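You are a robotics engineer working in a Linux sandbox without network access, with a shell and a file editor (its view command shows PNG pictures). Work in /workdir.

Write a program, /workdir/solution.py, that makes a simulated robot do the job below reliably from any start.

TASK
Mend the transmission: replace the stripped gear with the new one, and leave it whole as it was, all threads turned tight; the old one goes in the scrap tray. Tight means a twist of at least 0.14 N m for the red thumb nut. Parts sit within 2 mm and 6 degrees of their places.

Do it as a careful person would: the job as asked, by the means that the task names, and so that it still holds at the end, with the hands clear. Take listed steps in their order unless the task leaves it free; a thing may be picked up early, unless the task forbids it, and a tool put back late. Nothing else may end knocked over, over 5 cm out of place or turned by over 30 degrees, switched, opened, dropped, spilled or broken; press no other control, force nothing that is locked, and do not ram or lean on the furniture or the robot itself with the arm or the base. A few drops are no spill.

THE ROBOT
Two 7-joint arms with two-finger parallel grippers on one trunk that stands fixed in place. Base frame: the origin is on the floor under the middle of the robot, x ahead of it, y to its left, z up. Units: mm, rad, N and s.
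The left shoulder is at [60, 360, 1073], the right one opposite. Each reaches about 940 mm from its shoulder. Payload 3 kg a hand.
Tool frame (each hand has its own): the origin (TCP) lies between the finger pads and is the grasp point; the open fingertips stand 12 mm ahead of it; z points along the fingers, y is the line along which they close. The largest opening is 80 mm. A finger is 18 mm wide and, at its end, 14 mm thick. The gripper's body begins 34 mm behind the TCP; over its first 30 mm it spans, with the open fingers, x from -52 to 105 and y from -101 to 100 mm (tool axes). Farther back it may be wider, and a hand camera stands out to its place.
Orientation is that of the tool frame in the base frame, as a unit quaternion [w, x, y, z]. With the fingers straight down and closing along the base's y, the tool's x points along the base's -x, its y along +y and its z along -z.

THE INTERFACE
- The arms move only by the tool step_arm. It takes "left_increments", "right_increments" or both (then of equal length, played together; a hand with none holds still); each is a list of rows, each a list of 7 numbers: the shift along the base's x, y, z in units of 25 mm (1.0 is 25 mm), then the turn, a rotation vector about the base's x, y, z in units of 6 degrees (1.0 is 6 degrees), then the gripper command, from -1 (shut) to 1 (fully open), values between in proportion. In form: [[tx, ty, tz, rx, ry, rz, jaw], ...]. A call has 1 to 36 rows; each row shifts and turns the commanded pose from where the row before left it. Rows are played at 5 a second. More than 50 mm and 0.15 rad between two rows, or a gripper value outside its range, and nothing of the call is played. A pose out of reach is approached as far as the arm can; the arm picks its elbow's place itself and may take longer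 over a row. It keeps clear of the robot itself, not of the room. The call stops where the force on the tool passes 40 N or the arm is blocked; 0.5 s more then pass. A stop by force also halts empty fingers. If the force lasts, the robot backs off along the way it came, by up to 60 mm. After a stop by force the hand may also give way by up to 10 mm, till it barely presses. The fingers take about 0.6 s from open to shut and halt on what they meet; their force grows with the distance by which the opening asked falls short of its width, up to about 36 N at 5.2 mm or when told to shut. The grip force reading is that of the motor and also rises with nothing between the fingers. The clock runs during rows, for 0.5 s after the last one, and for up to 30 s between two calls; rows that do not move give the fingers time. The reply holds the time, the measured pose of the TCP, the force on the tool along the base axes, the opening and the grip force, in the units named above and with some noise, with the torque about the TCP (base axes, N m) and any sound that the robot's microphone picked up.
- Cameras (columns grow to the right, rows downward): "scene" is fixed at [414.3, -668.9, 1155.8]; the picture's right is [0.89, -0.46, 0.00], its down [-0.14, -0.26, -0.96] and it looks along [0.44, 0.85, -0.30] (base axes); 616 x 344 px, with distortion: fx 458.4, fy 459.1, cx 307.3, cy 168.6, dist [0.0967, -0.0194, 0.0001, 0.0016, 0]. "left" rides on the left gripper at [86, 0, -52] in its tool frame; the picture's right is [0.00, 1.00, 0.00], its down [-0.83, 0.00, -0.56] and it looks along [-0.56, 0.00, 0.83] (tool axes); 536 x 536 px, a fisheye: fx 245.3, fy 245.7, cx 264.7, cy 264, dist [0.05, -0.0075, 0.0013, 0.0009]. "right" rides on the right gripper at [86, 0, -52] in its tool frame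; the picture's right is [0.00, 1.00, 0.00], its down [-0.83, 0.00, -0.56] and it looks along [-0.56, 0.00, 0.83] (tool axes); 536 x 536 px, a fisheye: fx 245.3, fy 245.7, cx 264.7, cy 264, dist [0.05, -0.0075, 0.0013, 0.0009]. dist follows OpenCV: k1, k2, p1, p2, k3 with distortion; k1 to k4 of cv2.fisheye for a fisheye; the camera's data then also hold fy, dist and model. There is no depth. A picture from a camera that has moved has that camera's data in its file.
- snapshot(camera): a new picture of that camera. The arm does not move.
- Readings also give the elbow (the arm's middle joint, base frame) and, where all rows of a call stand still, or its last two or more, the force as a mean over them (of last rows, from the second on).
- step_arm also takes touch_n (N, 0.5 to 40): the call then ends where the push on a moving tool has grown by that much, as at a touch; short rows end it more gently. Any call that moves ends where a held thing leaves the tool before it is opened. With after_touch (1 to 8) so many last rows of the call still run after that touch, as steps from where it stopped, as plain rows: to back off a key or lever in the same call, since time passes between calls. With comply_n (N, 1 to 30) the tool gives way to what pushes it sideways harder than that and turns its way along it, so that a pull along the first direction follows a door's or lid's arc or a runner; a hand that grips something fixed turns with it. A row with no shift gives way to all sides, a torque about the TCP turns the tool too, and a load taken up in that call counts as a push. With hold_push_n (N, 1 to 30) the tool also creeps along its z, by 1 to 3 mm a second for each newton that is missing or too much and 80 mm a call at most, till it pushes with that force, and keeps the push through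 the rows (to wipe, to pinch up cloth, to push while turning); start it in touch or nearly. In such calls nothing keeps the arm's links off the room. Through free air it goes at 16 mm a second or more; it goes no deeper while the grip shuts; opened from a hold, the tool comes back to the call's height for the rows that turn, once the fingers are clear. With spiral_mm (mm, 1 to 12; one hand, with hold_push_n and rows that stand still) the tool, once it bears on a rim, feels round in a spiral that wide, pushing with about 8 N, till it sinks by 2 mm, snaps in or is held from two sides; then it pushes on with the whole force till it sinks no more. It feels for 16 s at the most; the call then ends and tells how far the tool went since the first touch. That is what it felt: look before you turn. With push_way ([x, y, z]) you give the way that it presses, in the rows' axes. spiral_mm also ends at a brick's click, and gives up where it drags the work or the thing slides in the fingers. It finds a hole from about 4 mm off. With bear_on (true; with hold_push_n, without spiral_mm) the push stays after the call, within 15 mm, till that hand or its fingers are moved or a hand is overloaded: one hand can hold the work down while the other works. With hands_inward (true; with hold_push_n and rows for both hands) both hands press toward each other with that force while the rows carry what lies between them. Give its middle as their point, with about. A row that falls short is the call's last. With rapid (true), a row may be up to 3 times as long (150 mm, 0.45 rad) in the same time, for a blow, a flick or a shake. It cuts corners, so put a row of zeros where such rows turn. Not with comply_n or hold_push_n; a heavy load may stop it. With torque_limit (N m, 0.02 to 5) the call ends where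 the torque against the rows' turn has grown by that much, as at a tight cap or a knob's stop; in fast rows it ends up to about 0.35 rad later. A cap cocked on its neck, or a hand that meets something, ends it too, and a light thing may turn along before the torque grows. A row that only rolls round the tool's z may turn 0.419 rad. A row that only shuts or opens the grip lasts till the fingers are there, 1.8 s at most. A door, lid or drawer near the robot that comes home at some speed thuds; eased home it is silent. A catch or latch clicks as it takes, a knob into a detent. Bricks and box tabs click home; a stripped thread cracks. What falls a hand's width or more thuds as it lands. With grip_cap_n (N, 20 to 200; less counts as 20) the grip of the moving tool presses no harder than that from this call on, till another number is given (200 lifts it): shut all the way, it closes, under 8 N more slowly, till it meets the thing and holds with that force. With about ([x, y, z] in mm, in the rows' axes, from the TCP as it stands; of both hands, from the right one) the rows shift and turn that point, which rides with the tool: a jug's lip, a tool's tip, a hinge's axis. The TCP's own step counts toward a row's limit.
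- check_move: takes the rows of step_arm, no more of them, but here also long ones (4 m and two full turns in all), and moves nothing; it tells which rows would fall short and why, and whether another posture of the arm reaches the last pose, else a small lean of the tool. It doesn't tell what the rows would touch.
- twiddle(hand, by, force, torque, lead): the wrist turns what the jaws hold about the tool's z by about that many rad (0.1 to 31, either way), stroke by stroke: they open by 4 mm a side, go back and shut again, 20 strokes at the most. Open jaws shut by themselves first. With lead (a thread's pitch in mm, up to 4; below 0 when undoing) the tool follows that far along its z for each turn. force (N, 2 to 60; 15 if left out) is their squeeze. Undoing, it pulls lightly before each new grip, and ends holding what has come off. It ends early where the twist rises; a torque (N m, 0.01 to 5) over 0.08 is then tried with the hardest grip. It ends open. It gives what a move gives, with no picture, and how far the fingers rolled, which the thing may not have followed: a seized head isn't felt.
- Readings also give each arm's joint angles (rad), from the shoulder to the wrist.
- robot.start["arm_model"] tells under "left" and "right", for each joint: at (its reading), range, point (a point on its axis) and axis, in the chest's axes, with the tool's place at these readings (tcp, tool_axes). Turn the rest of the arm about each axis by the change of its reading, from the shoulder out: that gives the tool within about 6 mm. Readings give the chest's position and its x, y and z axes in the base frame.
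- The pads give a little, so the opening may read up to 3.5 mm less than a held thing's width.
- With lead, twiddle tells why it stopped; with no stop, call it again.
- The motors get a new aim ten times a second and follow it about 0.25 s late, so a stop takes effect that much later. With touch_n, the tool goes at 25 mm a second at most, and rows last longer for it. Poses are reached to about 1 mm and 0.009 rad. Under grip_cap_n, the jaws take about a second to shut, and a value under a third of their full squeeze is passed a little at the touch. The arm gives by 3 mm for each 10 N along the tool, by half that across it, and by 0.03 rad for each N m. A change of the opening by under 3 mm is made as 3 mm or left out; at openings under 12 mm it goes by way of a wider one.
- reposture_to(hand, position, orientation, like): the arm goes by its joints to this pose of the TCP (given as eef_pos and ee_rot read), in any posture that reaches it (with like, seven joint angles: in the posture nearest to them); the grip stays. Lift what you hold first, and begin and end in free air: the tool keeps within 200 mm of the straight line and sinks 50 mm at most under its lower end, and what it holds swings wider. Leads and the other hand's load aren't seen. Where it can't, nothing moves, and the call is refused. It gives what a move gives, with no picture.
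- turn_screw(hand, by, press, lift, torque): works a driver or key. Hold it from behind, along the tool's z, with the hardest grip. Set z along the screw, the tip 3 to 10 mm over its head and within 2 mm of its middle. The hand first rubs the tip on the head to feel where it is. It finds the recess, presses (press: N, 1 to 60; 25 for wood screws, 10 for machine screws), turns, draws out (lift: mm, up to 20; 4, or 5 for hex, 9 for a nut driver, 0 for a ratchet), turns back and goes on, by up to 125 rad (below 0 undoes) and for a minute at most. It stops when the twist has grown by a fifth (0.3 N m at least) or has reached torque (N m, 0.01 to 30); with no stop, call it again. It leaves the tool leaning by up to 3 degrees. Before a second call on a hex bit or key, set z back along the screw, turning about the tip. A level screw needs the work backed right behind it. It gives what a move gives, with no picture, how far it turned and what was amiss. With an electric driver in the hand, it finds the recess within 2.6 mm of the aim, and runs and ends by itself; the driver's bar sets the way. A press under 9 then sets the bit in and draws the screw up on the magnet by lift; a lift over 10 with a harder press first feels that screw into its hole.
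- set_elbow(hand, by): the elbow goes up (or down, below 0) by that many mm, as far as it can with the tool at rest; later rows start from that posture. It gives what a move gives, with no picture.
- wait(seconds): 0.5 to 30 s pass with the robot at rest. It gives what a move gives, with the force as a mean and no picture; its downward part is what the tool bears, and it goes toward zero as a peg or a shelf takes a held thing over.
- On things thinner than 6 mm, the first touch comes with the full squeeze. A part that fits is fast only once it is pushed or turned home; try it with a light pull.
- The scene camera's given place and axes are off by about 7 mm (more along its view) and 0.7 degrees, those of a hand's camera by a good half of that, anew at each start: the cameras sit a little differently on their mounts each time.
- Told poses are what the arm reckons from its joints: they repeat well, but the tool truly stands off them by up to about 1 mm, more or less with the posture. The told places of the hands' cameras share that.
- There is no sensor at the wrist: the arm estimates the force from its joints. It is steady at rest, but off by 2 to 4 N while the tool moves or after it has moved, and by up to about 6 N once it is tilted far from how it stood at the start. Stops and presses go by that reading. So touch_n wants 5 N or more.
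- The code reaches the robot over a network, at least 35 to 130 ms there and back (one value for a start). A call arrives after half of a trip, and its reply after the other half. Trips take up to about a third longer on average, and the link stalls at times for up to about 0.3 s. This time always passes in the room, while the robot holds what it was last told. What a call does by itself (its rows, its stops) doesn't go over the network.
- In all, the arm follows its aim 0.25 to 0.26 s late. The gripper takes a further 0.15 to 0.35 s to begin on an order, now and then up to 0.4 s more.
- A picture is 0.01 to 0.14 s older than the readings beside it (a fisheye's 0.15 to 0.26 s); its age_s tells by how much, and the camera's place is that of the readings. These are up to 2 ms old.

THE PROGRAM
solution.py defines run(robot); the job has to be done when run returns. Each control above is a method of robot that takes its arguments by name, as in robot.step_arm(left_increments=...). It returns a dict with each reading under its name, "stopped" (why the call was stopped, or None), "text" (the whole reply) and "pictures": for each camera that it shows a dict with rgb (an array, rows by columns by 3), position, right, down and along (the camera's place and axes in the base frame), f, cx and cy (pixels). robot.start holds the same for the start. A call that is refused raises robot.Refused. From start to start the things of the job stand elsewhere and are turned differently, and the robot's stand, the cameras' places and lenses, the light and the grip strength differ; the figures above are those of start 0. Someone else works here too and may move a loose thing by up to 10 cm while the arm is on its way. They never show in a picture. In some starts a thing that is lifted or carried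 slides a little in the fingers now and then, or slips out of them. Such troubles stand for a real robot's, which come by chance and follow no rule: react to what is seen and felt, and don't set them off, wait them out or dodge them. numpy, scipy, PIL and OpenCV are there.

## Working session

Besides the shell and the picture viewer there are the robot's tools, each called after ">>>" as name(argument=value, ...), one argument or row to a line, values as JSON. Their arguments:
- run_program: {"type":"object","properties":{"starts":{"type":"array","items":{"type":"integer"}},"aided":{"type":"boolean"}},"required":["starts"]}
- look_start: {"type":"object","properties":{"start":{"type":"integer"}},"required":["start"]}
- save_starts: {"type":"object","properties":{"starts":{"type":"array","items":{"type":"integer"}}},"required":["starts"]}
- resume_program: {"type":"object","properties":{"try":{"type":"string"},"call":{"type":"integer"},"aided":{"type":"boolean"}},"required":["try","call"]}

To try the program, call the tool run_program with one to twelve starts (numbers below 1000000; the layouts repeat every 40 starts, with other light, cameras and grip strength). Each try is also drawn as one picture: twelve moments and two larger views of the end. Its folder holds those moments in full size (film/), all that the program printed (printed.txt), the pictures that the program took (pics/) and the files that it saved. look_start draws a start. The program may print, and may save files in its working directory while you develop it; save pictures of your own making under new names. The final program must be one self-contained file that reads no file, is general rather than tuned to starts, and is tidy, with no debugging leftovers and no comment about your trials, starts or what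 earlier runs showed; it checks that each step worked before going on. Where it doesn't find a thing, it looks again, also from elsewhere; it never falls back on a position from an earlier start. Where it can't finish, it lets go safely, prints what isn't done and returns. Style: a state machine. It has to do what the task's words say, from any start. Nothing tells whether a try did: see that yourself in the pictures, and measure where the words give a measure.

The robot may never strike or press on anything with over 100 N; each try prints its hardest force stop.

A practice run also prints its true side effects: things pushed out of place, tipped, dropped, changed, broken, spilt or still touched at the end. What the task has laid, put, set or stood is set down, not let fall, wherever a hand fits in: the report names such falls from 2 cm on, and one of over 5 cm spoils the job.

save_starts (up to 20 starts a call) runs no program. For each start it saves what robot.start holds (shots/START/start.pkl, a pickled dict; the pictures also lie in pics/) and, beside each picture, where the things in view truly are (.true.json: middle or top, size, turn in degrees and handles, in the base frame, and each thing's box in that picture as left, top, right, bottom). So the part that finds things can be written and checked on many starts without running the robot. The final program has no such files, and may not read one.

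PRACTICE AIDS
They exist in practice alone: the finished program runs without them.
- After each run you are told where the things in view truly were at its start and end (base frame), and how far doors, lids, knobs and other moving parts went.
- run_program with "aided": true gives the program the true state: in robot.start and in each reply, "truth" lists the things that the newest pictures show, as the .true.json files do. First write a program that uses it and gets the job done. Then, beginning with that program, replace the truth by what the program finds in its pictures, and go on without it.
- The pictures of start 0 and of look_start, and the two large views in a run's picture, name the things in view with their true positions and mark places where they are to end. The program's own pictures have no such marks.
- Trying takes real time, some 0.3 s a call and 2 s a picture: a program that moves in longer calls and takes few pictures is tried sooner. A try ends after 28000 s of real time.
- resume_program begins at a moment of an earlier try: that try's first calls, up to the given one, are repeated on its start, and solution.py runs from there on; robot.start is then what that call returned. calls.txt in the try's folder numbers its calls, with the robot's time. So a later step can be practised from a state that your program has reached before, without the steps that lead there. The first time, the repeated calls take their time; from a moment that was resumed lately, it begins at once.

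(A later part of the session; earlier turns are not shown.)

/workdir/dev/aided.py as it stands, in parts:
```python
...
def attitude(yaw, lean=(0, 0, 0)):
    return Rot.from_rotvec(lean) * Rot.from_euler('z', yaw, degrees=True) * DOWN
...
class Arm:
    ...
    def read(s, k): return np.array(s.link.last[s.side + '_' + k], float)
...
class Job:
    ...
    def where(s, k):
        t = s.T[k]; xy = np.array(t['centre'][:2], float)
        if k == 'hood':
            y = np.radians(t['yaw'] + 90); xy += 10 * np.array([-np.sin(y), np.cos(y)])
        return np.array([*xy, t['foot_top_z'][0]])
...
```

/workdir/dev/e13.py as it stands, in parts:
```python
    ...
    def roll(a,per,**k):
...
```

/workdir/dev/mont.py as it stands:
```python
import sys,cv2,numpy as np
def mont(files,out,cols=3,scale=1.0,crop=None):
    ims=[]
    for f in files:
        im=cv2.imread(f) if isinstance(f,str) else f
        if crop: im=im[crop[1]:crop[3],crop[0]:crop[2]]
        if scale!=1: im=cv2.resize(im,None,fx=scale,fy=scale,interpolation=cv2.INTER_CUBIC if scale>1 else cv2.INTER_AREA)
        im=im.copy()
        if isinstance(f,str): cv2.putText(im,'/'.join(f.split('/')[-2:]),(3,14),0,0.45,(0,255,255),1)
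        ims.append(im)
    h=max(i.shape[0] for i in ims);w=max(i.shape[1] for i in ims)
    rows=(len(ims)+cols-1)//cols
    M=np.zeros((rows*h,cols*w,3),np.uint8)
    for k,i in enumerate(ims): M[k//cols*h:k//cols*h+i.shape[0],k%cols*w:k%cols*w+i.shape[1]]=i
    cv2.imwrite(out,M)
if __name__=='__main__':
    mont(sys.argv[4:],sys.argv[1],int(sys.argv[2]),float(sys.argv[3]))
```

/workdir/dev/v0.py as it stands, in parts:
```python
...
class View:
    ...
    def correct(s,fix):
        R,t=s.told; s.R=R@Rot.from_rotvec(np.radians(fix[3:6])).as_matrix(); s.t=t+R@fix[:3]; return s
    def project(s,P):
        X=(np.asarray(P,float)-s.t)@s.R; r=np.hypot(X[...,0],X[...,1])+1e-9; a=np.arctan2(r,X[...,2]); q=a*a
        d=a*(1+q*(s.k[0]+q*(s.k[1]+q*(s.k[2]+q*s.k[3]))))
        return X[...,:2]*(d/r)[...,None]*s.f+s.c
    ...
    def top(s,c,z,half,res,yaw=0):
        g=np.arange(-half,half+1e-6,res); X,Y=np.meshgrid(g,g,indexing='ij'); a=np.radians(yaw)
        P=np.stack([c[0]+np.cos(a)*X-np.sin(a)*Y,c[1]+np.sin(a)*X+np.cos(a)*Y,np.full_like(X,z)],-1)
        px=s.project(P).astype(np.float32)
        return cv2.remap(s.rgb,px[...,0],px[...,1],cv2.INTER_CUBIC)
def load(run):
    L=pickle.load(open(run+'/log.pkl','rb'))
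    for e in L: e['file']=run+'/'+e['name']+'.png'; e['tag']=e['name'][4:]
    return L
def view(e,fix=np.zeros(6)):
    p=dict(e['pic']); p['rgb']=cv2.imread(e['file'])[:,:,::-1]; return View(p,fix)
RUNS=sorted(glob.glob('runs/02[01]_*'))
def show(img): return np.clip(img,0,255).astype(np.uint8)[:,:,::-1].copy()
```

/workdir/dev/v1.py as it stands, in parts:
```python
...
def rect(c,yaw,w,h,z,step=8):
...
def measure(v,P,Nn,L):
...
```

```bash
cd /workdir; cat >> dev/v1.py <<'E'
def pnp(e,L,x0=None,prior=None):
    """camera pose from the true board alone"""
    v=view(e);x=np.zeros(6) if x0 is None else np.array(x0)
    N=np.array(L[0]['T']['box']['centre'][:2])+(5,-2);P,Nn=rect(N,0,300,560,748);xp=x.copy()
    for Ls in((14,5,3) if x0 is None else (5,3)):
        q,n,ok,b=measure(v.correct(x),P,Nn,Ls)
        res=lambda x:np.r_[((v.correct(x).project(P)-q)*n).sum(1)[ok],(x-xp)*(0 if x0 is None else np.array([.3,.3,.3,1,1,1]))]
        x=least_squares(res,x,loss='cauchy',f_scale=.5).x
    return v.correct(x),x
def calib(L,side):
    es=[e for e in L if e['side']==side and e['tag'].startswith('cal')]
    vs=[view(e) for e in es];N=np.array(L[0]['T']['box']['centre'][:2])+(5,-2)
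    x=np.r_[np.zeros(6),N,0]
    for Ls in(14,5,3):
        M=[measure(v.correct(x[:6]),*rect(x[6:8],x[8],300,560,748),Ls) for v in vs]
        def res(x):
            P=rect(x[6:8],x[8],300,560,748)[0]
            r=np.concatenate([((v.correct(x[:6]).project(P)-q)*n).sum(1)[ok] for v,(q,n,ok,b) in zip(vs,M)])
            return np.r_[np.sign(r)*np.sqrt(np.log1p(r*r/.5)),x[:3]/3,x[3:6]/.08]
        x=least_squares(res,x).x
    return x[:6],x[6:]-[*N,0]
def grid(img,half,res,step=10,gain=1):
    im=show(255*(np.clip(img*gain,0,255)/255)**.7)
    for g in np.arange(-(half//step)*step,half+1,step):
        k=int(round((g+half)/res))
        for a in range(0,im.shape[0],6): im[a,min(k,im.shape[1]-1)]=(0,255,255) if g else (0,0,255); im[min(k,im.shape[0]-1),a]=(0,255,255) if g else (0,0,255)
    return im
E
cat > dev/t3.py <<'E'
import sys;sys.path.insert(0,'dev')
from v1 import *
np.set_printoptions(suppress=True,linewidth=200)
out={}
for run in RUNS:
    L=load(run);out[run]={}
    for side in('left','right'):
        if any(e['side']==side and e['tag']=='cal0' for e in L):
            f,b=calib(L,side);out[run][side]=f;print(run[5:],side[0],np.round(f,2),np.round(b,2))
pickle.dump(out,open('dev/fix0.pkl','wb'))
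E
python3 dev/t3.py | head -14; python3 - <<'E'
import sys;sys.path.insert(0,'dev')
from v1 import *
from mont import mont
run='runs/021_start8';L=load(run)
ims=[]
for t in('cal0','cal1','cal2','cal3','over_old','up_old'):
    e=[e for e in L if e['tag']==t][0];v=view(e);p=v.project([735,0,800]).astype(int)
    c=v.rgb[p[1]-90:p[1]+90,p[0]-90:p[0]+90]
    ims.append(cv2.resize(show(255*(c/255)**.6),None,fx=3,fy=3,interpolation=cv2.INTER_CUBIC))
mont(ims,'m.png',3)
E
```

```text
020_start0 l [ 1.7   0.86 -5.67 -0.24  0.24  0.17] [-0.71  1.67 -0.15]
020_start0 r [ 1.47  0.85  4.03 -0.12  0.03  0.02] [ 1.1   0.24 -0.5 ]
020_start1 l [-1.48 -1.42  3.72  0.3  -0.24 -0.16] [ 0.76  2.29 -0.01]
020_start1 r [-0.23  1.15  3.66  0.15  0.09  0.07] [-0.7   0.21 -0.12]
021_start10 l [-3.92  1.22 -1.16 -0.6  -0.17 -0.11] [-1.55  1.46 -0.31]
021_start10 r [-2.54 -1.6  -6.4   0.03  0.19  0.12] [ 1.07  1.43 -0.17]
021_start11 l [-2.26  0.64  7.25  0.27 -0.19 -0.12] [-0.65 -0.73 -0.15]
021_start11 r [ 2.05  2.69  0.45  0.21 -0.09 -0.07] [ 0.3  -0.25  0.05]
021_start12 l [-0.    4.43 -0.67 -0.13  0.2   0.13] [ 0.42 -1.33  0.09]
021_start12 r [ 2.19 -0.63  3.6  -0.09 -0.03 -0.03] [-0.9  -0.24 -0.17]
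021_start13 l [ 6.56  0.74 -1.43 -0.29 -0.41 -0.29] [-0.83 -0.1  -0.13]
021_start13 r [-1.28 -0.4  -8.66 -0.1  -0.21 -0.14] [-0.14 -0.65  0.25]
021_start3 l [ 3.99  2.1  -5.43 -0.16  0.18  0.11] [0.61 0.28 0.16]
021_start3 r [ 3.03  0.1  -4.63  0.05  0.09  0.05] [ 0.31 -2.3   0.04]
```

View /workdir/m.png

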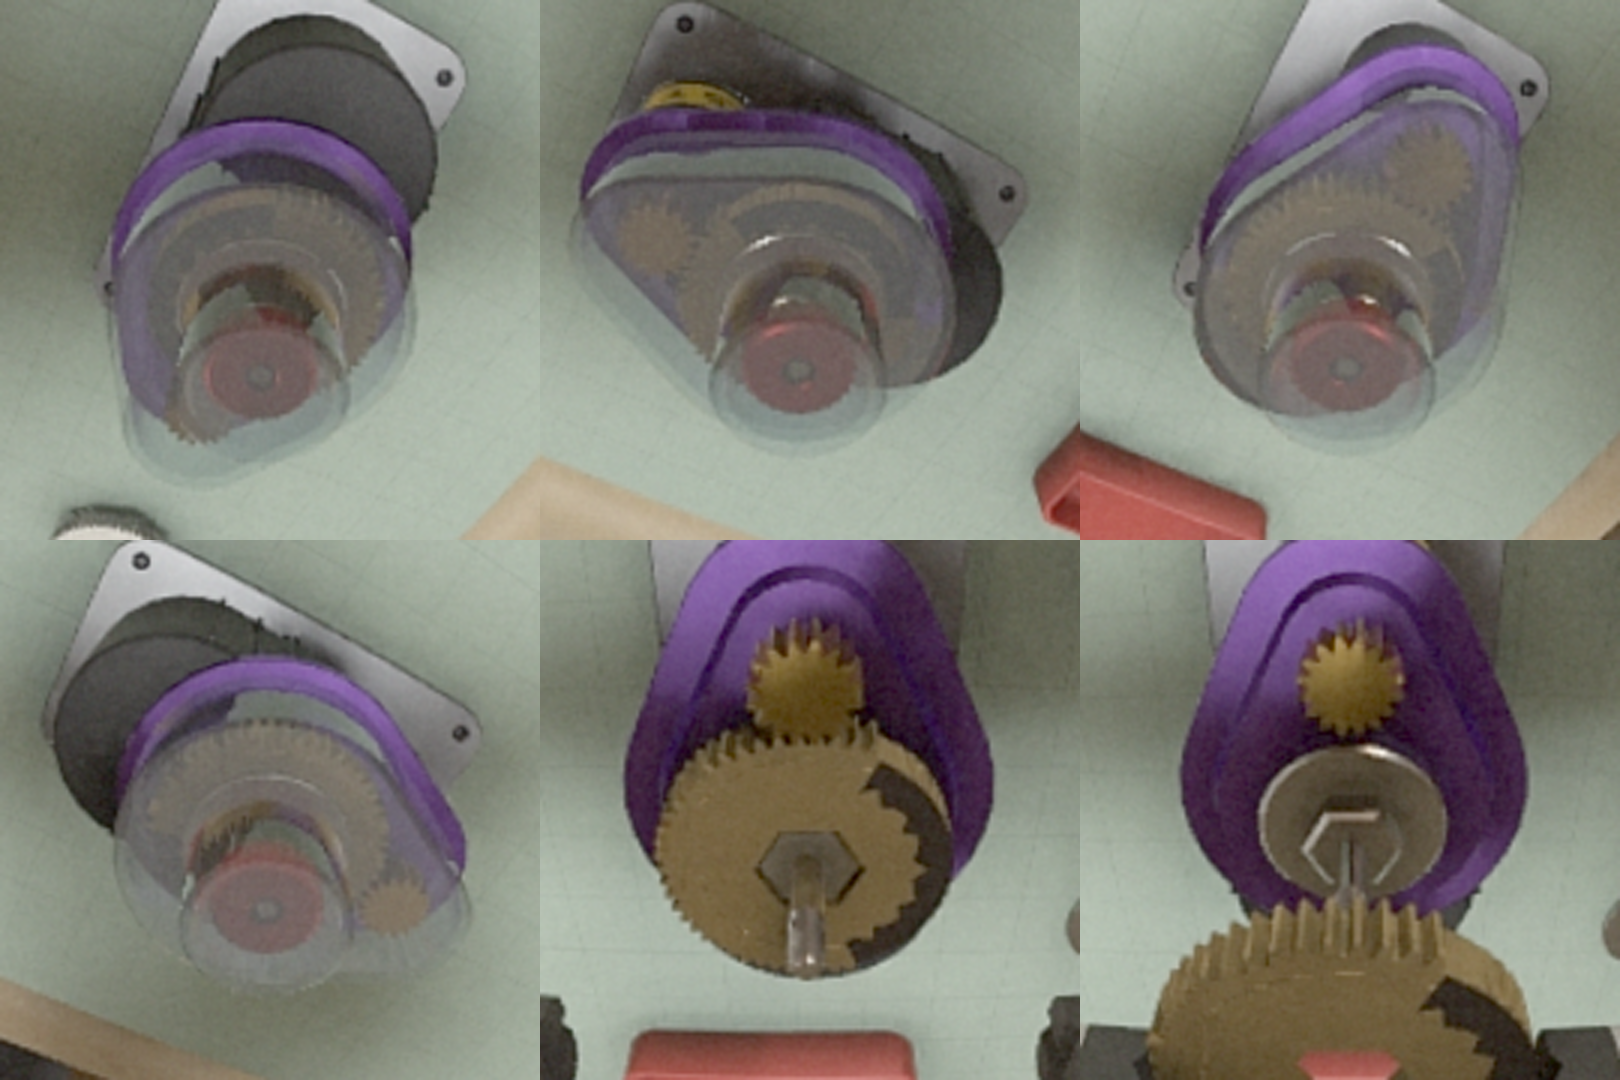

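```bash
cd /workdir; python3 - <<'E'
import sys;sys.path.insert(0,'dev')
from v1 import *
from mont import mont
run='runs/021_start8';L=load(run);F=pickle.load(open('dev/fix0.pkl','rb'))[run]
ims=[]
for t,z in(('cal0',752),('cal1',752),('cal2',752),('up_old',802),('carried_old',802),('over_plate',802)):
    e=[e for e in L if e['tag']==t][0];v,x=pnp(e,L,F[e['side']]);print(t,e['T']['box']['centre'],np.round(v.t,1))
    ims.append(grid(v.top((735,0),z,70,.27),70,.27))
mont(ims,'m.png',3)
E
```

```text
cal0 [735.0, 2.0, 797.0] [696.8  79.  965. ]
cal1 [735.0, 2.0, 797.0] [657.9 -37.8 965.4]
cal2 [735.0, 2.0, 797.0] [773.6 -76.3 965.4]
up_old [734.0, 2.0, 797.0] [731.8 -85.2 936.9]
carried_old [734.0, 2.0, 797.0] [544.1 157.9 936.1]
over_plate [734.0, 2.0, 797.0] [647.4   1.7 935.5]
```

View /workdir/m.png

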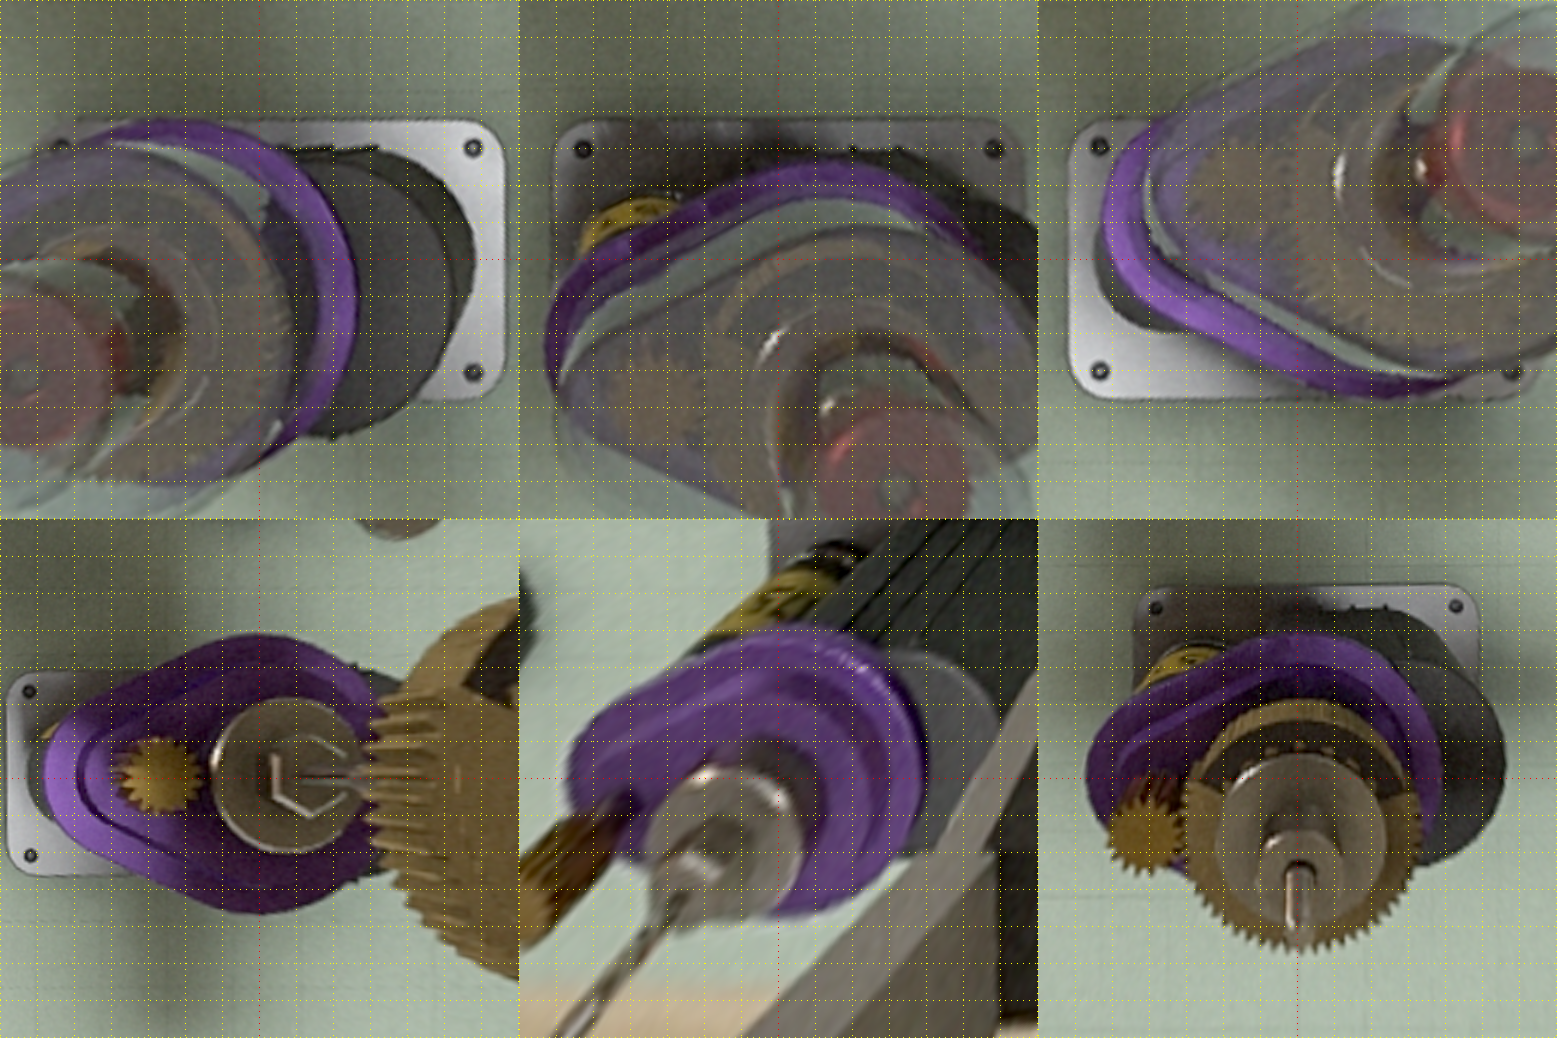

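```bash
cd /workdir; python3 - <<'E'
import sys;sys.path.insert(0,'dev')
from v1 import *
from mont import mont
run='runs/021_start8';L=load(run)
ims=[]
for t in('near_nut','grip_nut','above_nut','entry_nut','near_plate','grip_plate','above_plate','entry_plate','near_new','grip_new','above_new','entry_new'):
    e=[e for e in L if e['tag']==t][-1];v=view(e)
    c=v.rgb[215:415,165:365]
    ims.append(cv2.resize(show(255*(c/255)**.7),None,fx=2,fy=2,interpolation=cv2.INTER_CUBIC))
mont(ims,'m.png',4)
E
```

```text
(no output)
```

View /workdir/m.png

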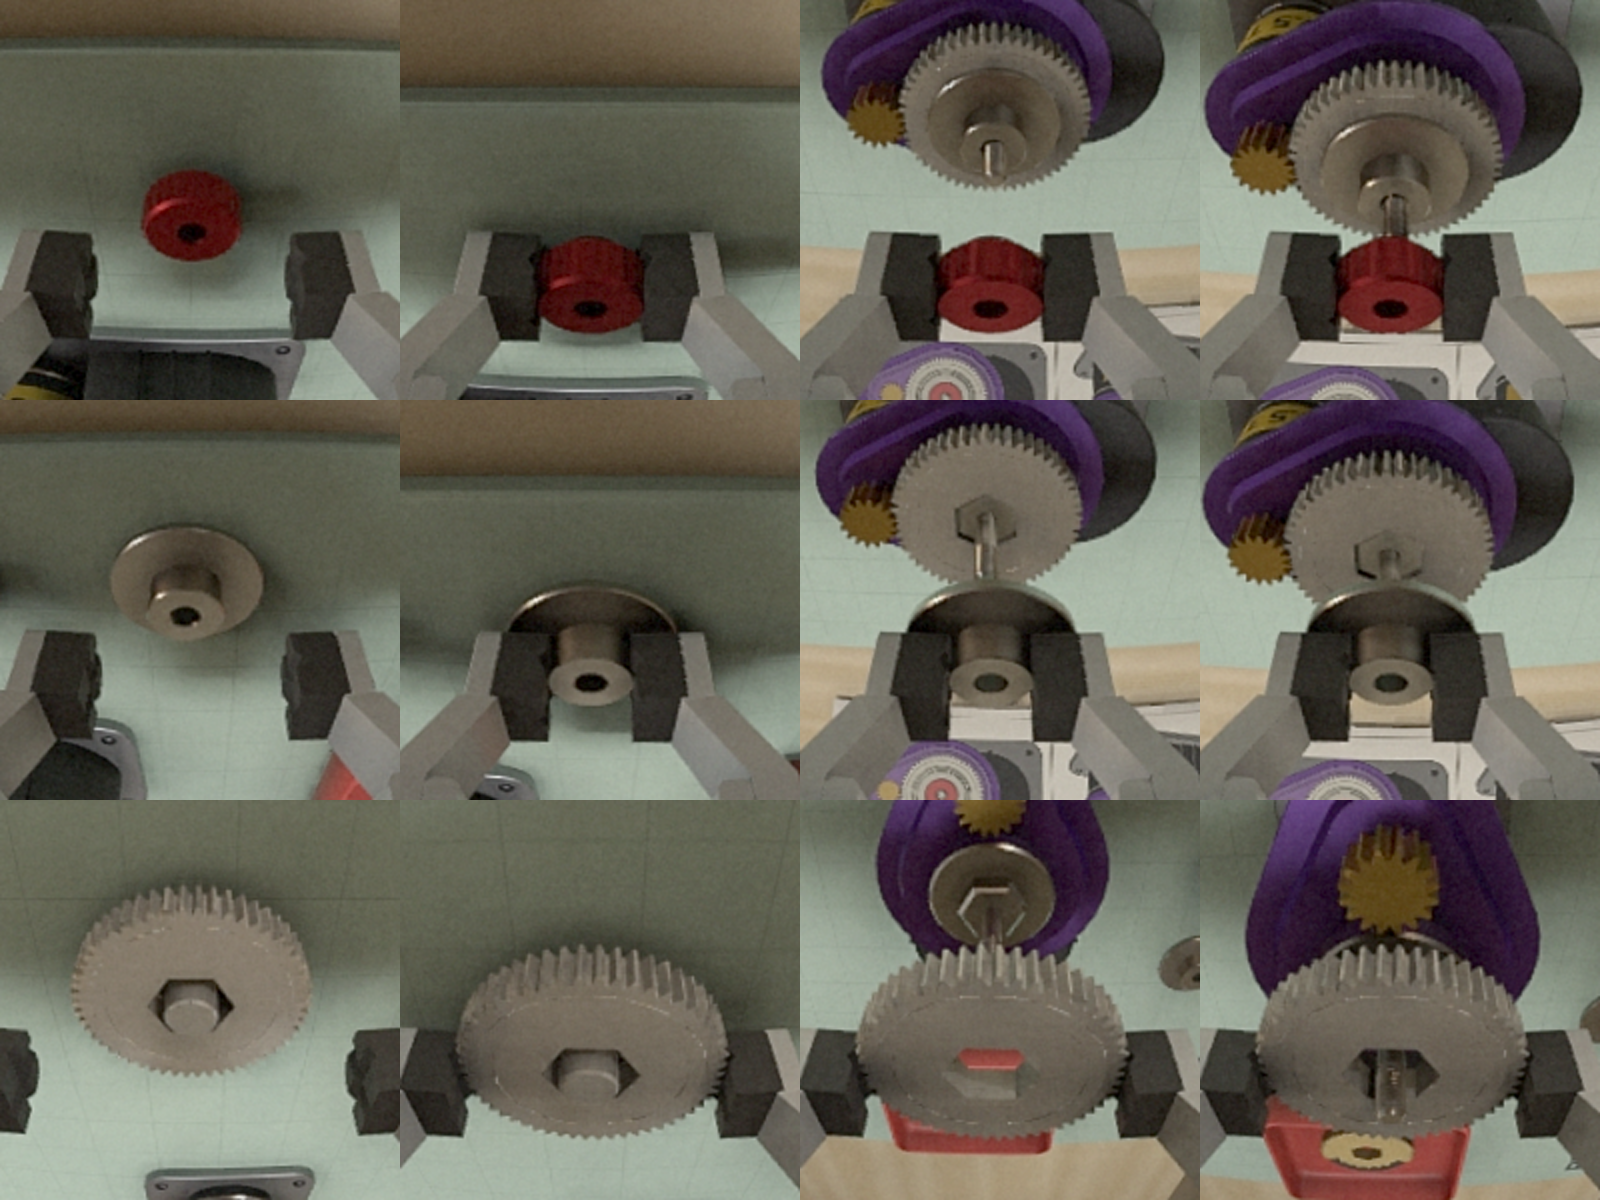

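```bash
cd /workdir; cat > dev/p1_geom.py <<'E'
"""Mends the transmission: swaps the stripped gear for the new one and rebuilds it.

Lengths are in mm and yaws in degrees, in the base frame. A thing's pose is
(x, y, z, yaw), where x, y is its axis and z its underside.
"""
from dataclasses import dataclass

import cv2
import numpy as np
from scipy.ndimage import gaussian_filter1d
from scipy.optimize import least_squares
from scipy.spatial.transform import Rotation

UP = np.array([0.0, 0.0, 1.0])
FINGERS_DOWN = Rotation.from_quat([0, 1, 0, 0])


# ------------------------------------------------------------------ geometry

def wrap(angle, period=360.0):
    return (angle + period / 2) % period - period / 2


def turned(vectors, yaw):
    """The vectors (2D or 3D), turned about the vertical."""
    vectors = np.asarray(vectors, float)
    c, s = np.cos(np.radians(yaw)), np.sin(np.radians(yaw))
    x, y = vectors[..., 0], vectors[..., 1]
    parts = [c * x - s * y, s * x + c * y]
    if vectors.shape[-1] == 3:
        parts.append(vectors[..., 2] + 0 * parts[0])
    return np.stack(parts, -1)


def placed(points, pose):
    """A model's points in the base frame, for one pose or an array of poses."""
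    pose = np.asarray(pose, float)[..., None, :]
    return turned(points, pose[..., 3]) + pose[..., :3]


def unit(vectors):
    return vectors / (np.linalg.norm(vectors, axis=-1, keepdims=True) + 1e-12)


def gap(a, b):
    """Level distance between two places."""
    return float(np.hypot(a[0] - b[0], a[1] - b[1]))


def outline(discs, step):
    """Points and outward normals round the hull of discs (x, y, r), given anticlockwise."""
    discs = np.array(discs, float)
    if len(discs) == 1:
        count = max(12, round(2 * np.pi * discs[0, 2] / step))
        normals = turned([1, 0], np.arange(count) * 360 / count)
        return discs[0, :2] + discs[0, 2] * normals, normals
    following = np.roll(discs, -1, 0)
    sides = following - discs
    bearings = np.degrees(np.arctan2(sides[:, 1], sides[:, 0])
                          - np.arccos(-sides[:, 2] / np.hypot(sides[:, 0], sides[:, 1])))
    points, normals = [], []
    for here, there, before, bearing in zip(discs, following, np.roll(bearings, 1), bearings):
        sweep = (bearing - before) % 360
        count = round(np.radians(sweep) * here[2] / step)
        arc = turned([1, 0], before + sweep * (np.arange(count) + 0.5) / max(count, 1))
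        normal = turned([1, 0], bearing)
        a, b = here[:2] + here[2] * normal, there[:2] + there[2] * normal
        count = max(1, round(gap(a, b) / step))
        points += [here[:2] + here[2] * arc, a + np.outer((np.arange(count) + 0.5) / count, b - a)]
        normals += [arc, np.tile(normal, (count, 1))]
    return np.concatenate(points), np.concatenate(normals)


def disc(radius, x=0.0, y=0.0):
    return [(x, y, radius)]


def oblong(half_x, half_y, corner, y=0.0):
    return [(i * (half_x - corner), y + j * (half_y - corner), corner)
            for i, j in ((1, -1), (1, 1), (-1, 1), (-1, -1))]


def hexagon(across_flats):
    return [(*turned([across_flats / 3 ** 0.5, 0], angle), 0) for angle in range(0, 360, 60)]


COMPASS = turned([1, 0], np.arange(0, 360, 15))


def outside(points, discs):
    """How far level points lie outside the hull of the discs; negative inside."""
    discs = np.array(discs, float)
    support = (COMPASS @ discs[:, :2].T + discs[:, 2]).max(1)
    return (points[..., :2] @ COMPASS.T - support).max(-1)

E
cat > dev/p3_view.py <<'E'

# -------------------------------------------------------------------- vision

class View:
    """A picture of a hand camera, with the places of the camera and of its hand."""

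    def __init__(self, picture, tcp, attitude, opening, correction):
        self.rgb = np.asarray(picture['rgb'], np.float32)
        axes = np.array([picture['right'], picture['down'], picture['along']], float).T
        self.told_axes = Rotation.from_matrix(axes).as_matrix()
        self.told_place = np.array(picture['position'], float)
        self.focal = np.array([picture['f'], picture['fy']])
        self.centre = np.array([picture['cx'], picture['cy']])
        self.lens = np.r_[picture['dist'][::-1], 1.0]
        self.tcp, self.attitude, self.opening = tcp, attitude, opening
        self.correct(correction)

    def correct(self, correction):
        """Shifts (mm) and turns (degrees) the camera from its told place, in its own axes."""
        self.place = self.told_place + self.told_axes @ correction[:3]
        self.axes = self.told_axes @ Rotation.from_rotvec(correction[3:6], degrees=True).as_matrix()
        return self

    def project(self, points):
        local = (points - self.place) @ self.axes
        radial = np.hypot(local[..., 0], local[..., 1]) + 1e-9
        angle = np.arctan2(radial, local[..., 2])
        scale = angle * np.polyval(self.lens, angle * angle) / radial
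        return local[..., :2] * scale[..., None] * self.focal + self.centre

    def at_height(self, pixels, z):
        """Where the pixels' rays meet a level plane."""
        flat = (pixels - self.centre) / self.focal
        radial = np.linalg.norm(flat, axis=-1, keepdims=True) + 1e-9
        angle = radial
        for _ in range(6):
            angle = radial / np.polyval(self.lens, angle * angle)
        rays = np.concatenate([flat * np.sin(angle) / radial, np.cos(angle)], -1) @ self.axes.T
        return self.place + rays * (z - self.place[2]) / np.minimum(rays[..., 2:], -1e-3)

    def sample(self, pixels, image=None):
        image = self.rgb if image is None else image
        rows = pixels.reshape(-1, pixels.shape[-2], 2).astype(np.float32)
        blocks = [cv2.remap(image, rows[i:i + 30000], None, cv2.INTER_LINEAR)
                  for i in range(0, len(rows), 30000)]
        return np.concatenate(blocks).reshape(pixels.shape[:-1] + image.shape[2:])

    def shows(self, points, things=()):
        """Which points are in the picture and not hidden by the hand or by (shape, pose) things."""
        pixels = self.project(points)
        seen = np.linalg.norm(pixels - self.centre, axis=-1) < 272
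        seen &= ((pixels > 6) & (pixels < np.array(self.rgb.shape[1::-1]) - 7)).all(-1)
        to_tool = self.attitude.as_matrix()
        eye = (self.place - self.tcp) @ to_tool
        sight = (points - self.place) @ to_tool + 1e-9
        half = self.opening / 2
        boxes = [((-52, -101, -120), (37, 101, -32))]
        for side in (1, -1):
            boxes += [((-10, side * (half - 0.5), -11), (10, side * (half + 16), 13)),
                      ((-12, side * (half + 5), -36), (12, side * (half + 50), -5))]
        for corners in np.array(boxes, float):
            a, b = (corners[0] - eye) / sight, (corners[1] - eye) / sight
            enter, leave = np.minimum(a, b).max(-1), np.maximum(a, b).min(-1)
            seen &= (enter > leave) | (enter > 1) | (leave < 0)
        for shape, pose in things:
            local = turned(points - pose[:3], -pose[3])
            sight = turned(self.place - pose[:3], -pose[3]) - local
            slope = sight / np.maximum(sight[..., 2:], 1e-3)
            for discs, low, high in shape.solids:
                for level in np.linspace(low, high, 2 + int((high - low) / 8)):
                    rise = level - local[..., 2]
                    seen &= (rise < 0.8) | (outside(local + slope * rise[..., None], discs) > 0.3)
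        return seen


class Trace:
    """The edges of a shape that a view shows when the shape stands about at a pose."""

    def __init__(self, view, shape, pose, others=(), thinning=1):
        self.view = view
        points = placed(shape.points, pose)
        facing = (turned(shape.normals, pose[3]) * unit(view.place - points)).sum(1)
        keep = (shape.side * facing > 0.05) | (shape.side == 0)
        keep &= view.shows(points, [(shape, np.asarray(pose, float)), *others])
        self.index = np.flatnonzero(keep)[::thinning]
        self.points, self.normals = shape.points[self.index], shape.normals[self.index]
        self.tints, self.blur = shape.tints[self.index], shape.blur[self.index]
        self.found = self.across = self.strength = None

    def frame(self, pose):
        """The edges' pixels, with unit steps across (outward) and along them."""
        points = placed(self.points, pose)
        normals = turned(self.normals, pose[3])
        pixels = self.view.project(points)
        along = unit(self.view.project(points + 0.3 * np.cross(UP, normals)) - pixels)
        across = along[:, ::-1] * (-1, 1)
        outward = self.view.project(points + 0.3 * normals) - pixels
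        return pixels, across * np.sign((outward * across).sum(1))[:, None], along

    def contrast(self, step, brightness):
        """How strongly colour steps (inside less outside; edges on the last axis but one) count."""
        tinted = (step * self.tints).sum(-1)
        plain = np.sqrt((step * step).mean(-1))
        return np.where(self.tints.any(1), tinted, plain) / (brightness + 25)

    def rate(self, poses, width):
        """The share of the edges that the picture bears out, for each of some nearby poses."""
        if len(self.index) < 8:
            return np.zeros(len(poses))
        image = cv2.GaussianBlur(self.view.rgb, (0, 0), 0.6 * width)
        across = self.frame(np.median(poses, 0))[1] * width
        pixels = self.view.project(placed(self.points, poses))
        inner = self.view.sample(pixels - across, image)
        outer = self.view.sample(pixels + across, image)
        return np.tanh(self.contrast(inner - outer, (inner + outer).mean(-1) / 2) / 0.12).mean(1)

    def measure(self, pose, reach):
        """Looks for each edge up to reach pixels to either side of where the pose puts it."""
        if not len(self.index):
            self.found, self.across, self.strength = np.zeros((0, 2)), np.zeros((0, 2)), np.zeros(0)
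            return
        pixels, across, along = self.frame(pose)
        offsets = np.arange(-reach - 4, reach + 4.1, 0.5)
        lines = pixels + offsets[:, None, None] * across
        profile = np.mean([self.view.sample(lines + k * self.blur[:, None] * along)
                           for k in np.linspace(-1.6, 1.6, 7)], 0)
        step = np.empty_like(profile)
        for blur in np.unique(self.blur):
            chosen = self.blur == blur
            step[:, chosen] = -5 * blur * gaussian_filter1d(profile[:, chosen], 1.8 * blur, 0, 1)
        score = self.contrast(step, profile.mean((0, 2)))
        peaks = (score[1:-1] >= score[:-2]) & (score[1:-1] >= score[2:])
        nearness = np.clip(1 - 0.5 * (offsets[1:-1] / reach) ** 2, 0, 1) * (abs(offsets[1:-1]) <= reach)
        merit = np.where(peaks, score[1:-1], 0) * nearness[:, None]
        best, each = merit.argmax(0) + 1, np.arange(len(pixels))
        a, b, c = score[best - 1, each], score[best, each], score[best + 1, each]
        shift = offsets[best] + np.clip(0.25 * (a - c) / np.minimum(a - 2 * b + c, -1e-9), -0.5, 0.5)
        self.found, self.across = pixels + shift[:, None] * across, across
        self.strength = np.where(merit.max(0) > 0, np.clip((b - 0.02) / 0.08, 0, 1), 0)

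    def misses(self, pose):
        """How many pixels the measured edges lie from the shape's."""
        pixels = self.view.project(placed(self.points, pose))
        return ((self.found - pixels) * self.across).sum(1) / self.blur

    def residuals(self, pose):
        misses = self.misses(pose)
        return np.sign(misses) * np.sqrt(self.strength * np.log1p((misses / 0.6) ** 2))


def fit(views, shape, pose, spread, others=(), reaches=(4, 2.5, 2)):
    """Refines a pose that is known to within spread. Gives it and the share of edges that agree."""
    start = pose = np.array(pose, float)
    for reach in reaches:
        traces = [Trace(view, shape, pose, others) for view in views]
        if sum(len(trace.index) for trace in traces) < 12:
            return start, 0.0
        for trace in traces:
            trace.measure(pose, reach)
        pose = least_squares(
            lambda p: np.concatenate([t.residuals(p) for t in traces] + [(p - start) / spread]),
            pose, max_nfev=15).x
    agree = np.concatenate([(abs(t.misses(pose)) < 0.8) & (t.strength > 0.15) for t in traces])
    return pose, float(agree.mean())
E
cat > dev/p2_shapes.py <<'E'

# -------------------------------------------------------------------- shapes

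ANY, PURPLE, RED, MAT, DARK = (0, 0, 0), (0.6, -1.2, 0.6), (1, -1, 0), (-1, 1, 0), (-0.4, -0.4, -0.2)
FAR, ALL, NEAR = -1, 0, 1


@dataclass
class Edge:
    """A level outline: its height, the side on which it shows, and how its inside differs."""
    discs: list
    z: float
    side: int = ALL
    tint: tuple = ANY
    step: float = 2.0
    blur: float = 1.0


class Shape:
    """What a thing looks like: its edges, and the upright solids (discs, low, high) that hide."""

    def __init__(self, edges, solids=()):
        self.edges, self.solids = list(edges), list(solids)
        outlines = [outline(edge.discs, edge.step) for edge in edges]
        self.owner = np.repeat(np.arange(len(edges)), [len(points) for points, _ in outlines])
        z, self.side, self.tints, self.blur = (
            np.array([getattr(edge, field) for edge in edges], float)[self.owner]
            for field in ('z', 'side', 'tint', 'blur'))
        self.points = np.c_[np.concatenate([points for points, _ in outlines]), z]
        self.normals = np.c_[np.concatenate([normals for _, normals in outlines]), 0 * z]


BOARD_HALF = (150, 280)
BOARD = Shape([Edge(oblong(*BOARD_HALF, 0), 0, FAR, MAT, step=10)])

DECK = [(0, 0, 38), (0, -33, 23)]
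BASE = oblong(38, 64, 10, y=2)
HOUSING = disc(30.5, y=28)
TRANSMISSION = Shape(
    [Edge(DECK, 49, NEAR, PURPLE), Edge(DECK, 54, FAR, PURPLE),
     Edge(BASE, 4, FAR, step=3), Edge(BASE, 4, NEAR, step=3),
     Edge(HOUSING, 49, FAR, DARK, step=3), Edge(HOUSING, 4, NEAR, DARK, step=3),
     *[Edge(disc(2.7, x, y), 4, ALL, DARK) for x in (-30, 30) for y in (-53, 58)]],
    [(DECK, 49, 54), (HOUSING, 4, 49), (disc(30), 4, 49), (disc(20, y=-33), 4, 49),
     (disc(10, y=-33), 54, 74), (disc(19), 62, 66)])
NUT = Shape(
    [Edge(disc(11), 14, FAR, RED, step=1.2), Edge(disc(11), 4, NEAR, RED, step=1.2),
     Edge(disc(7), 0, NEAR, RED, step=1.2), Edge(disc(3.2), 14, ALL, DARK, step=1.2)],
    [(disc(10.6), 4, 14)])
PLATE = Shape(
    [Edge(disc(19), 3, FAR), Edge(disc(19), 0, NEAR),
     Edge(disc(9), 12, ALL, step=1.5), Edge(disc(3.2), 12, ALL, DARK, step=1.2)],
    [(disc(18.6), 0, 3), (disc(8.6), 3, 12)])
GEAR = Shape(
    [Edge(disc(26), 8, FAR, blur=2.2), Edge(disc(26), 0, NEAR, blur=2.2),
     Edge(hexagon(16.5), 8, ALL, step=1.0)],
    [(disc(25.5), 0, 8)])
SKIRT = [(0, 0, 33.5), (0, -33, 20.5)]
HOOD = Shape(
    [Edge(SKIRT, 0, NEAR), Edge(SKIRT, 0, FAR), Edge(SKIRT, 30, NEAR), Edge(SKIRT, 30, FAR),
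     Edge(disc(17), 30, NEAR), Edge(disc(17), 30, FAR), Edge(disc(17), 52.5, NEAR), Edge(disc(17), 52.5, FAR)])
TRAY = Shape(
    [Edge(oblong(55, 55, 8), 24, FAR, RED, step=4), Edge(oblong(55, 55, 8), 0, NEAR, RED, step=4)],
    [(oblong(54, 54, 8), 0, 24)])
E
cat > dev/lib.py <<'E'
import sys,pickle,glob
for f in('p1_geom','p2_shapes','p3_view'): exec(open('/workdir/dev/%s.py'%f).read(),globals())
sys.path.insert(0,'/workdir/dev')
from mont import mont
np.set_printoptions(suppress=True,linewidth=200,precision=2)
RUNS=sorted(glob.glob('runs/02[01]_*'))
def load(run):
    L=pickle.load(open(run+'/log.pkl','rb'))
    for e in L: e['file']=run+'/'+e['name']+'.png'; e['tag']=e['name'][4:]; e['run']=run
    return L
FIX=pickle.load(open('dev/fix0.pkl','rb'))
def view(e,fix=None):
    p=dict(e['pic']); p['rgb']=cv2.imread(e['file'])[:,:,::-1]
    return View(p,e['pos'],Rotation.from_quat(e['quat']),e['width'],FIX[e['run']][e['side']] if fix is None else fix)
def true(e,k):
    t=e['T'][k];y=wrap(t['yaw']+90);c=np.array(t['centre'][:2],float)+turned([0,dict(box=-2,hood=10).get(k,0)],y)
    z=t['centre'][2]-dict(box=49,hood=26,nut=7,plate=6,old=4,new=4,tray=12)[k]
    return np.array([*c,z,y])
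SH=lambda:dict(box=TRANSMISSION,nut=NUT,plate=PLATE,old=GEAR,new=GEAR,hood=HOOD,tray=TRAY)
def scene(e,but): return [(s,true(e,k)) for k,s in SH().items() if k!=but and k in e['T'] and k!='tray']
def show(img,g=.7): return np.clip(255*(np.clip(img,0,255)/255)**g,0,255).astype(np.uint8)[:,:,::-1].copy()
def draw(v,shape,pose,others=(),half=70,zoom=3,reach=2.5,c=None):
    t=Trace(v,shape,pose,others);t.measure(pose,reach);p=v.project(placed(t.points,pose))
    c=(p.mean(0) if c is None else np.array(c)).astype(int)
    M=np.float32([[zoom,0,zoom*(half-c[0])],[0,zoom,zoom*(half-c[1])]])
    im=cv2.warpAffine(show(v.rgb),M,(int(2*half*zoom),)*2,flags=cv2.INTER_CUBIC)
    for a,b,s in zip(p,t.found,t.strength):
        cv2.circle(im,tuple(((a-c+half)*zoom*8).astype(int)),8,(0,255,0),-1,cv2.LINE_AA,3)
        if s>.15 and np.linalg.norm(a-b)>.8: cv2.circle(im,tuple(((b-c+half)*zoom*8).astype(int)),8,(0,0,255),-1,cv2.LINE_AA,3)
    return im
E
cat > dev/t4.py <<'E'
from lib import *
import time
L=load('runs/021_start8');ims=[]
def one(tag,k,half,i=-1):
    e=[e for e in L if e['tag']==tag][i];v=view(e);p0=true(e,k);t0=time.time()
    p,q=fit([v],SH()[k],p0,np.array([3,3,.3,5 if k in('box','hood','new','old','tray') else .01]),scene(e,k));print(tag,k,p-p0,round(q,2),round(time.time()-t0,2))
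    ims.append(draw(v,SH()[k],p,scene(e,k),half,200/half))
one('cal1','box',100);one('over_old','box',110,0);one('above_nut','box',110);one('near_hood','box',110,0)
one('near_nut','nut',40);one('entry_nut','nut',40);one('near_plate','plate',50);one('entry_plate','plate',50)
one('near_new','new',75);one('entry_new','new',75);one('over_hood','hood',90);one('entry_hood','hood',120)
mont(ims,'m.png',4)
E
PYTHONPATH=dev python3 dev/t4.py
```

```text
Traceback (most recent call last):
  File "/workdir/dev/t4.py", line 1, in <module>
    from lib import *
  File "/workdir/dev/lib.py", line 2, in <module>
    for f in('p1_geom','p2_shapes','p3_view'): exec(open('/workdir/dev/%s.py'%f).read(),globals())
                                               ~~~~^^^^^^^^^^^^^^^^^^^^^^^^^^^^^^^^^^^^^^^^^^^^^^^
  File "<string>", line 8, in <module>
ModuleNotFoundError: No module named 'cv2'
```

View /workdir/m.png

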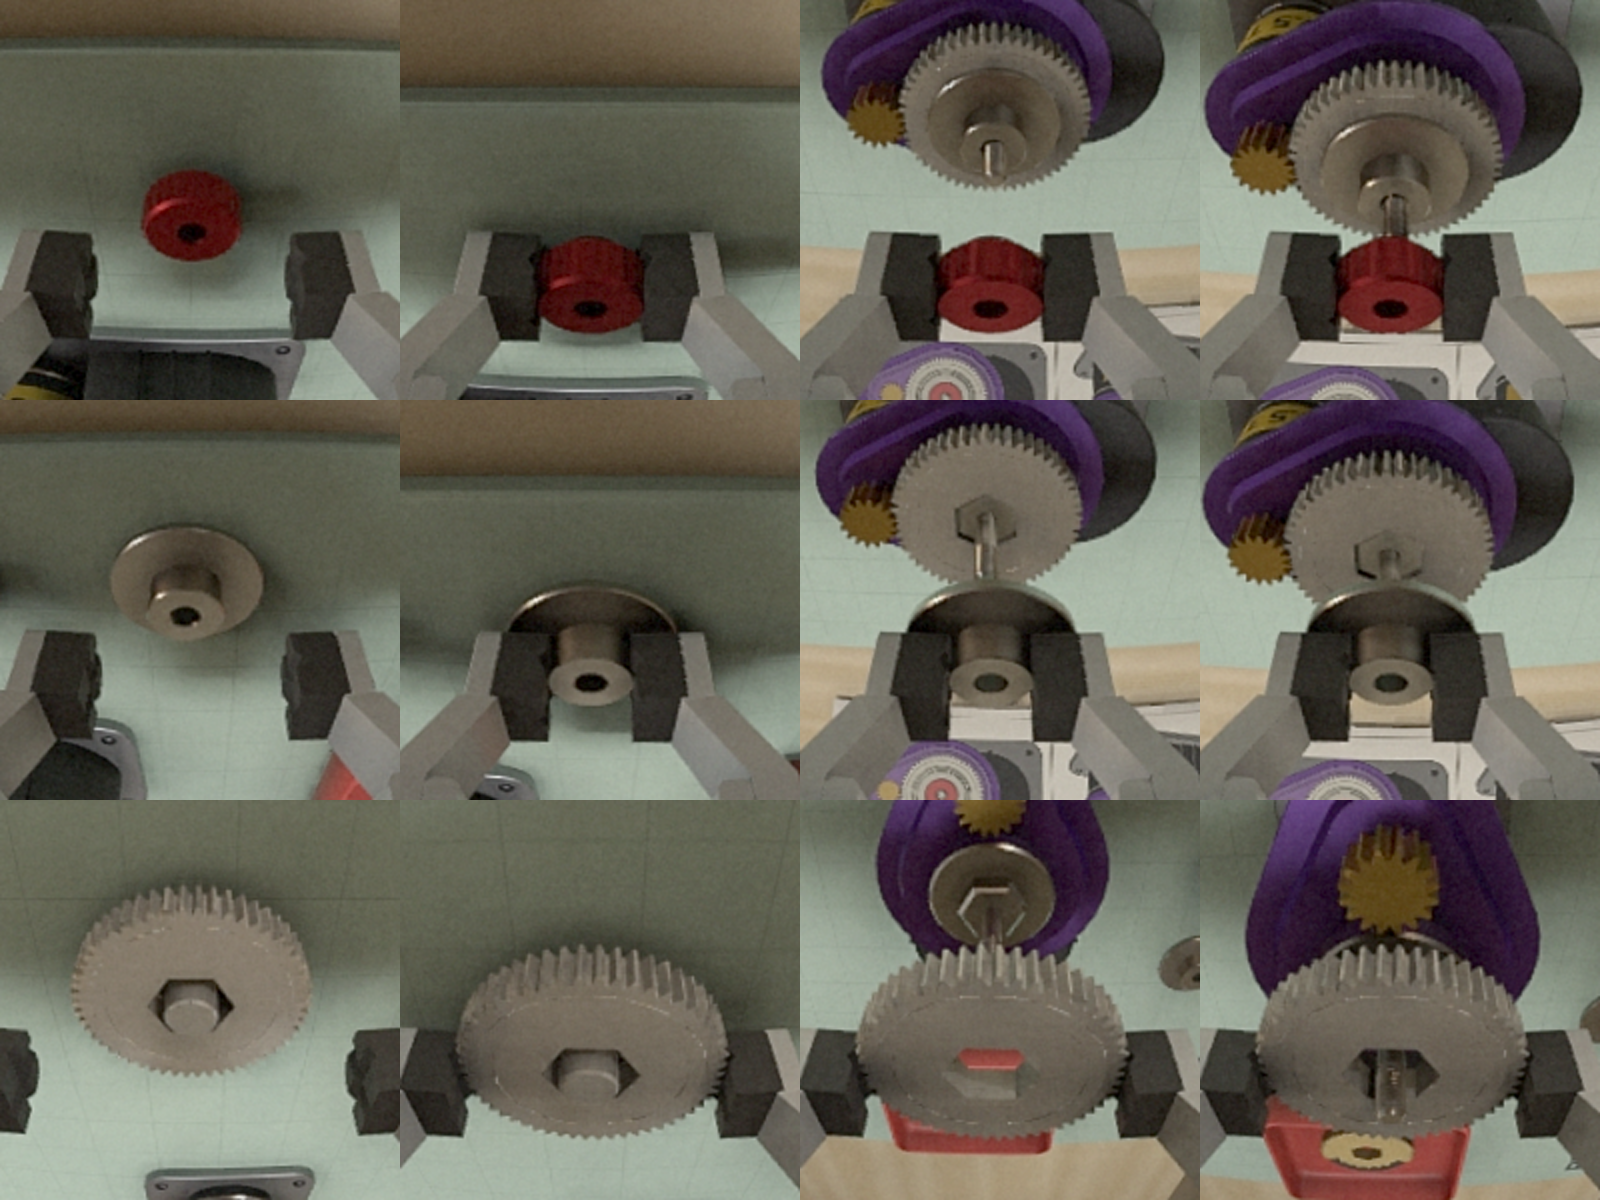

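```bash
cd /workdir; python3 dev/t4.py && python3 -c "
import cv2;cv2.imwrite('m.jpg',cv2.imread('m.png'))"
```

```text
cal1 box [ 1.38 -0.37 -0.53  1.52] 0.72 0.04
over_old box [ 0.05 -0.09  0.74  0.24] 0.7 0.03
above_nut box [ 0.62 -1.23  0.32  0.17] 0.58 0.03
near_hood box [ 0.03 -2.01  0.29 -0.23] 0.57 0.03
near_nut nut [ 2.21 -1.09 -0.6  -0.  ] 0.93 0.02
entry_nut nut [ 2.74 -1.12 -0.71 -0.  ] 0.81 0.03
near_plate plate [ 2.11 -1.82  0.02  0.  ] 0.8 0.03
entry_plate plate [ 0.96 -1.33 -0.01 -0.  ] 0.77 0.02
near_new new [-0.36 -1.54  0.62  0.06] 0.45 0.03
entry_new new [ 0.08 -0.    0.52 -0.49] 0.43 0.03
over_hood hood [ 0.36 -0.86 -0.37 -0.97] 0.41 0.05
entry_hood hood [-0.22 -0.96 -0.17  2.89] 0.56 0.05
```

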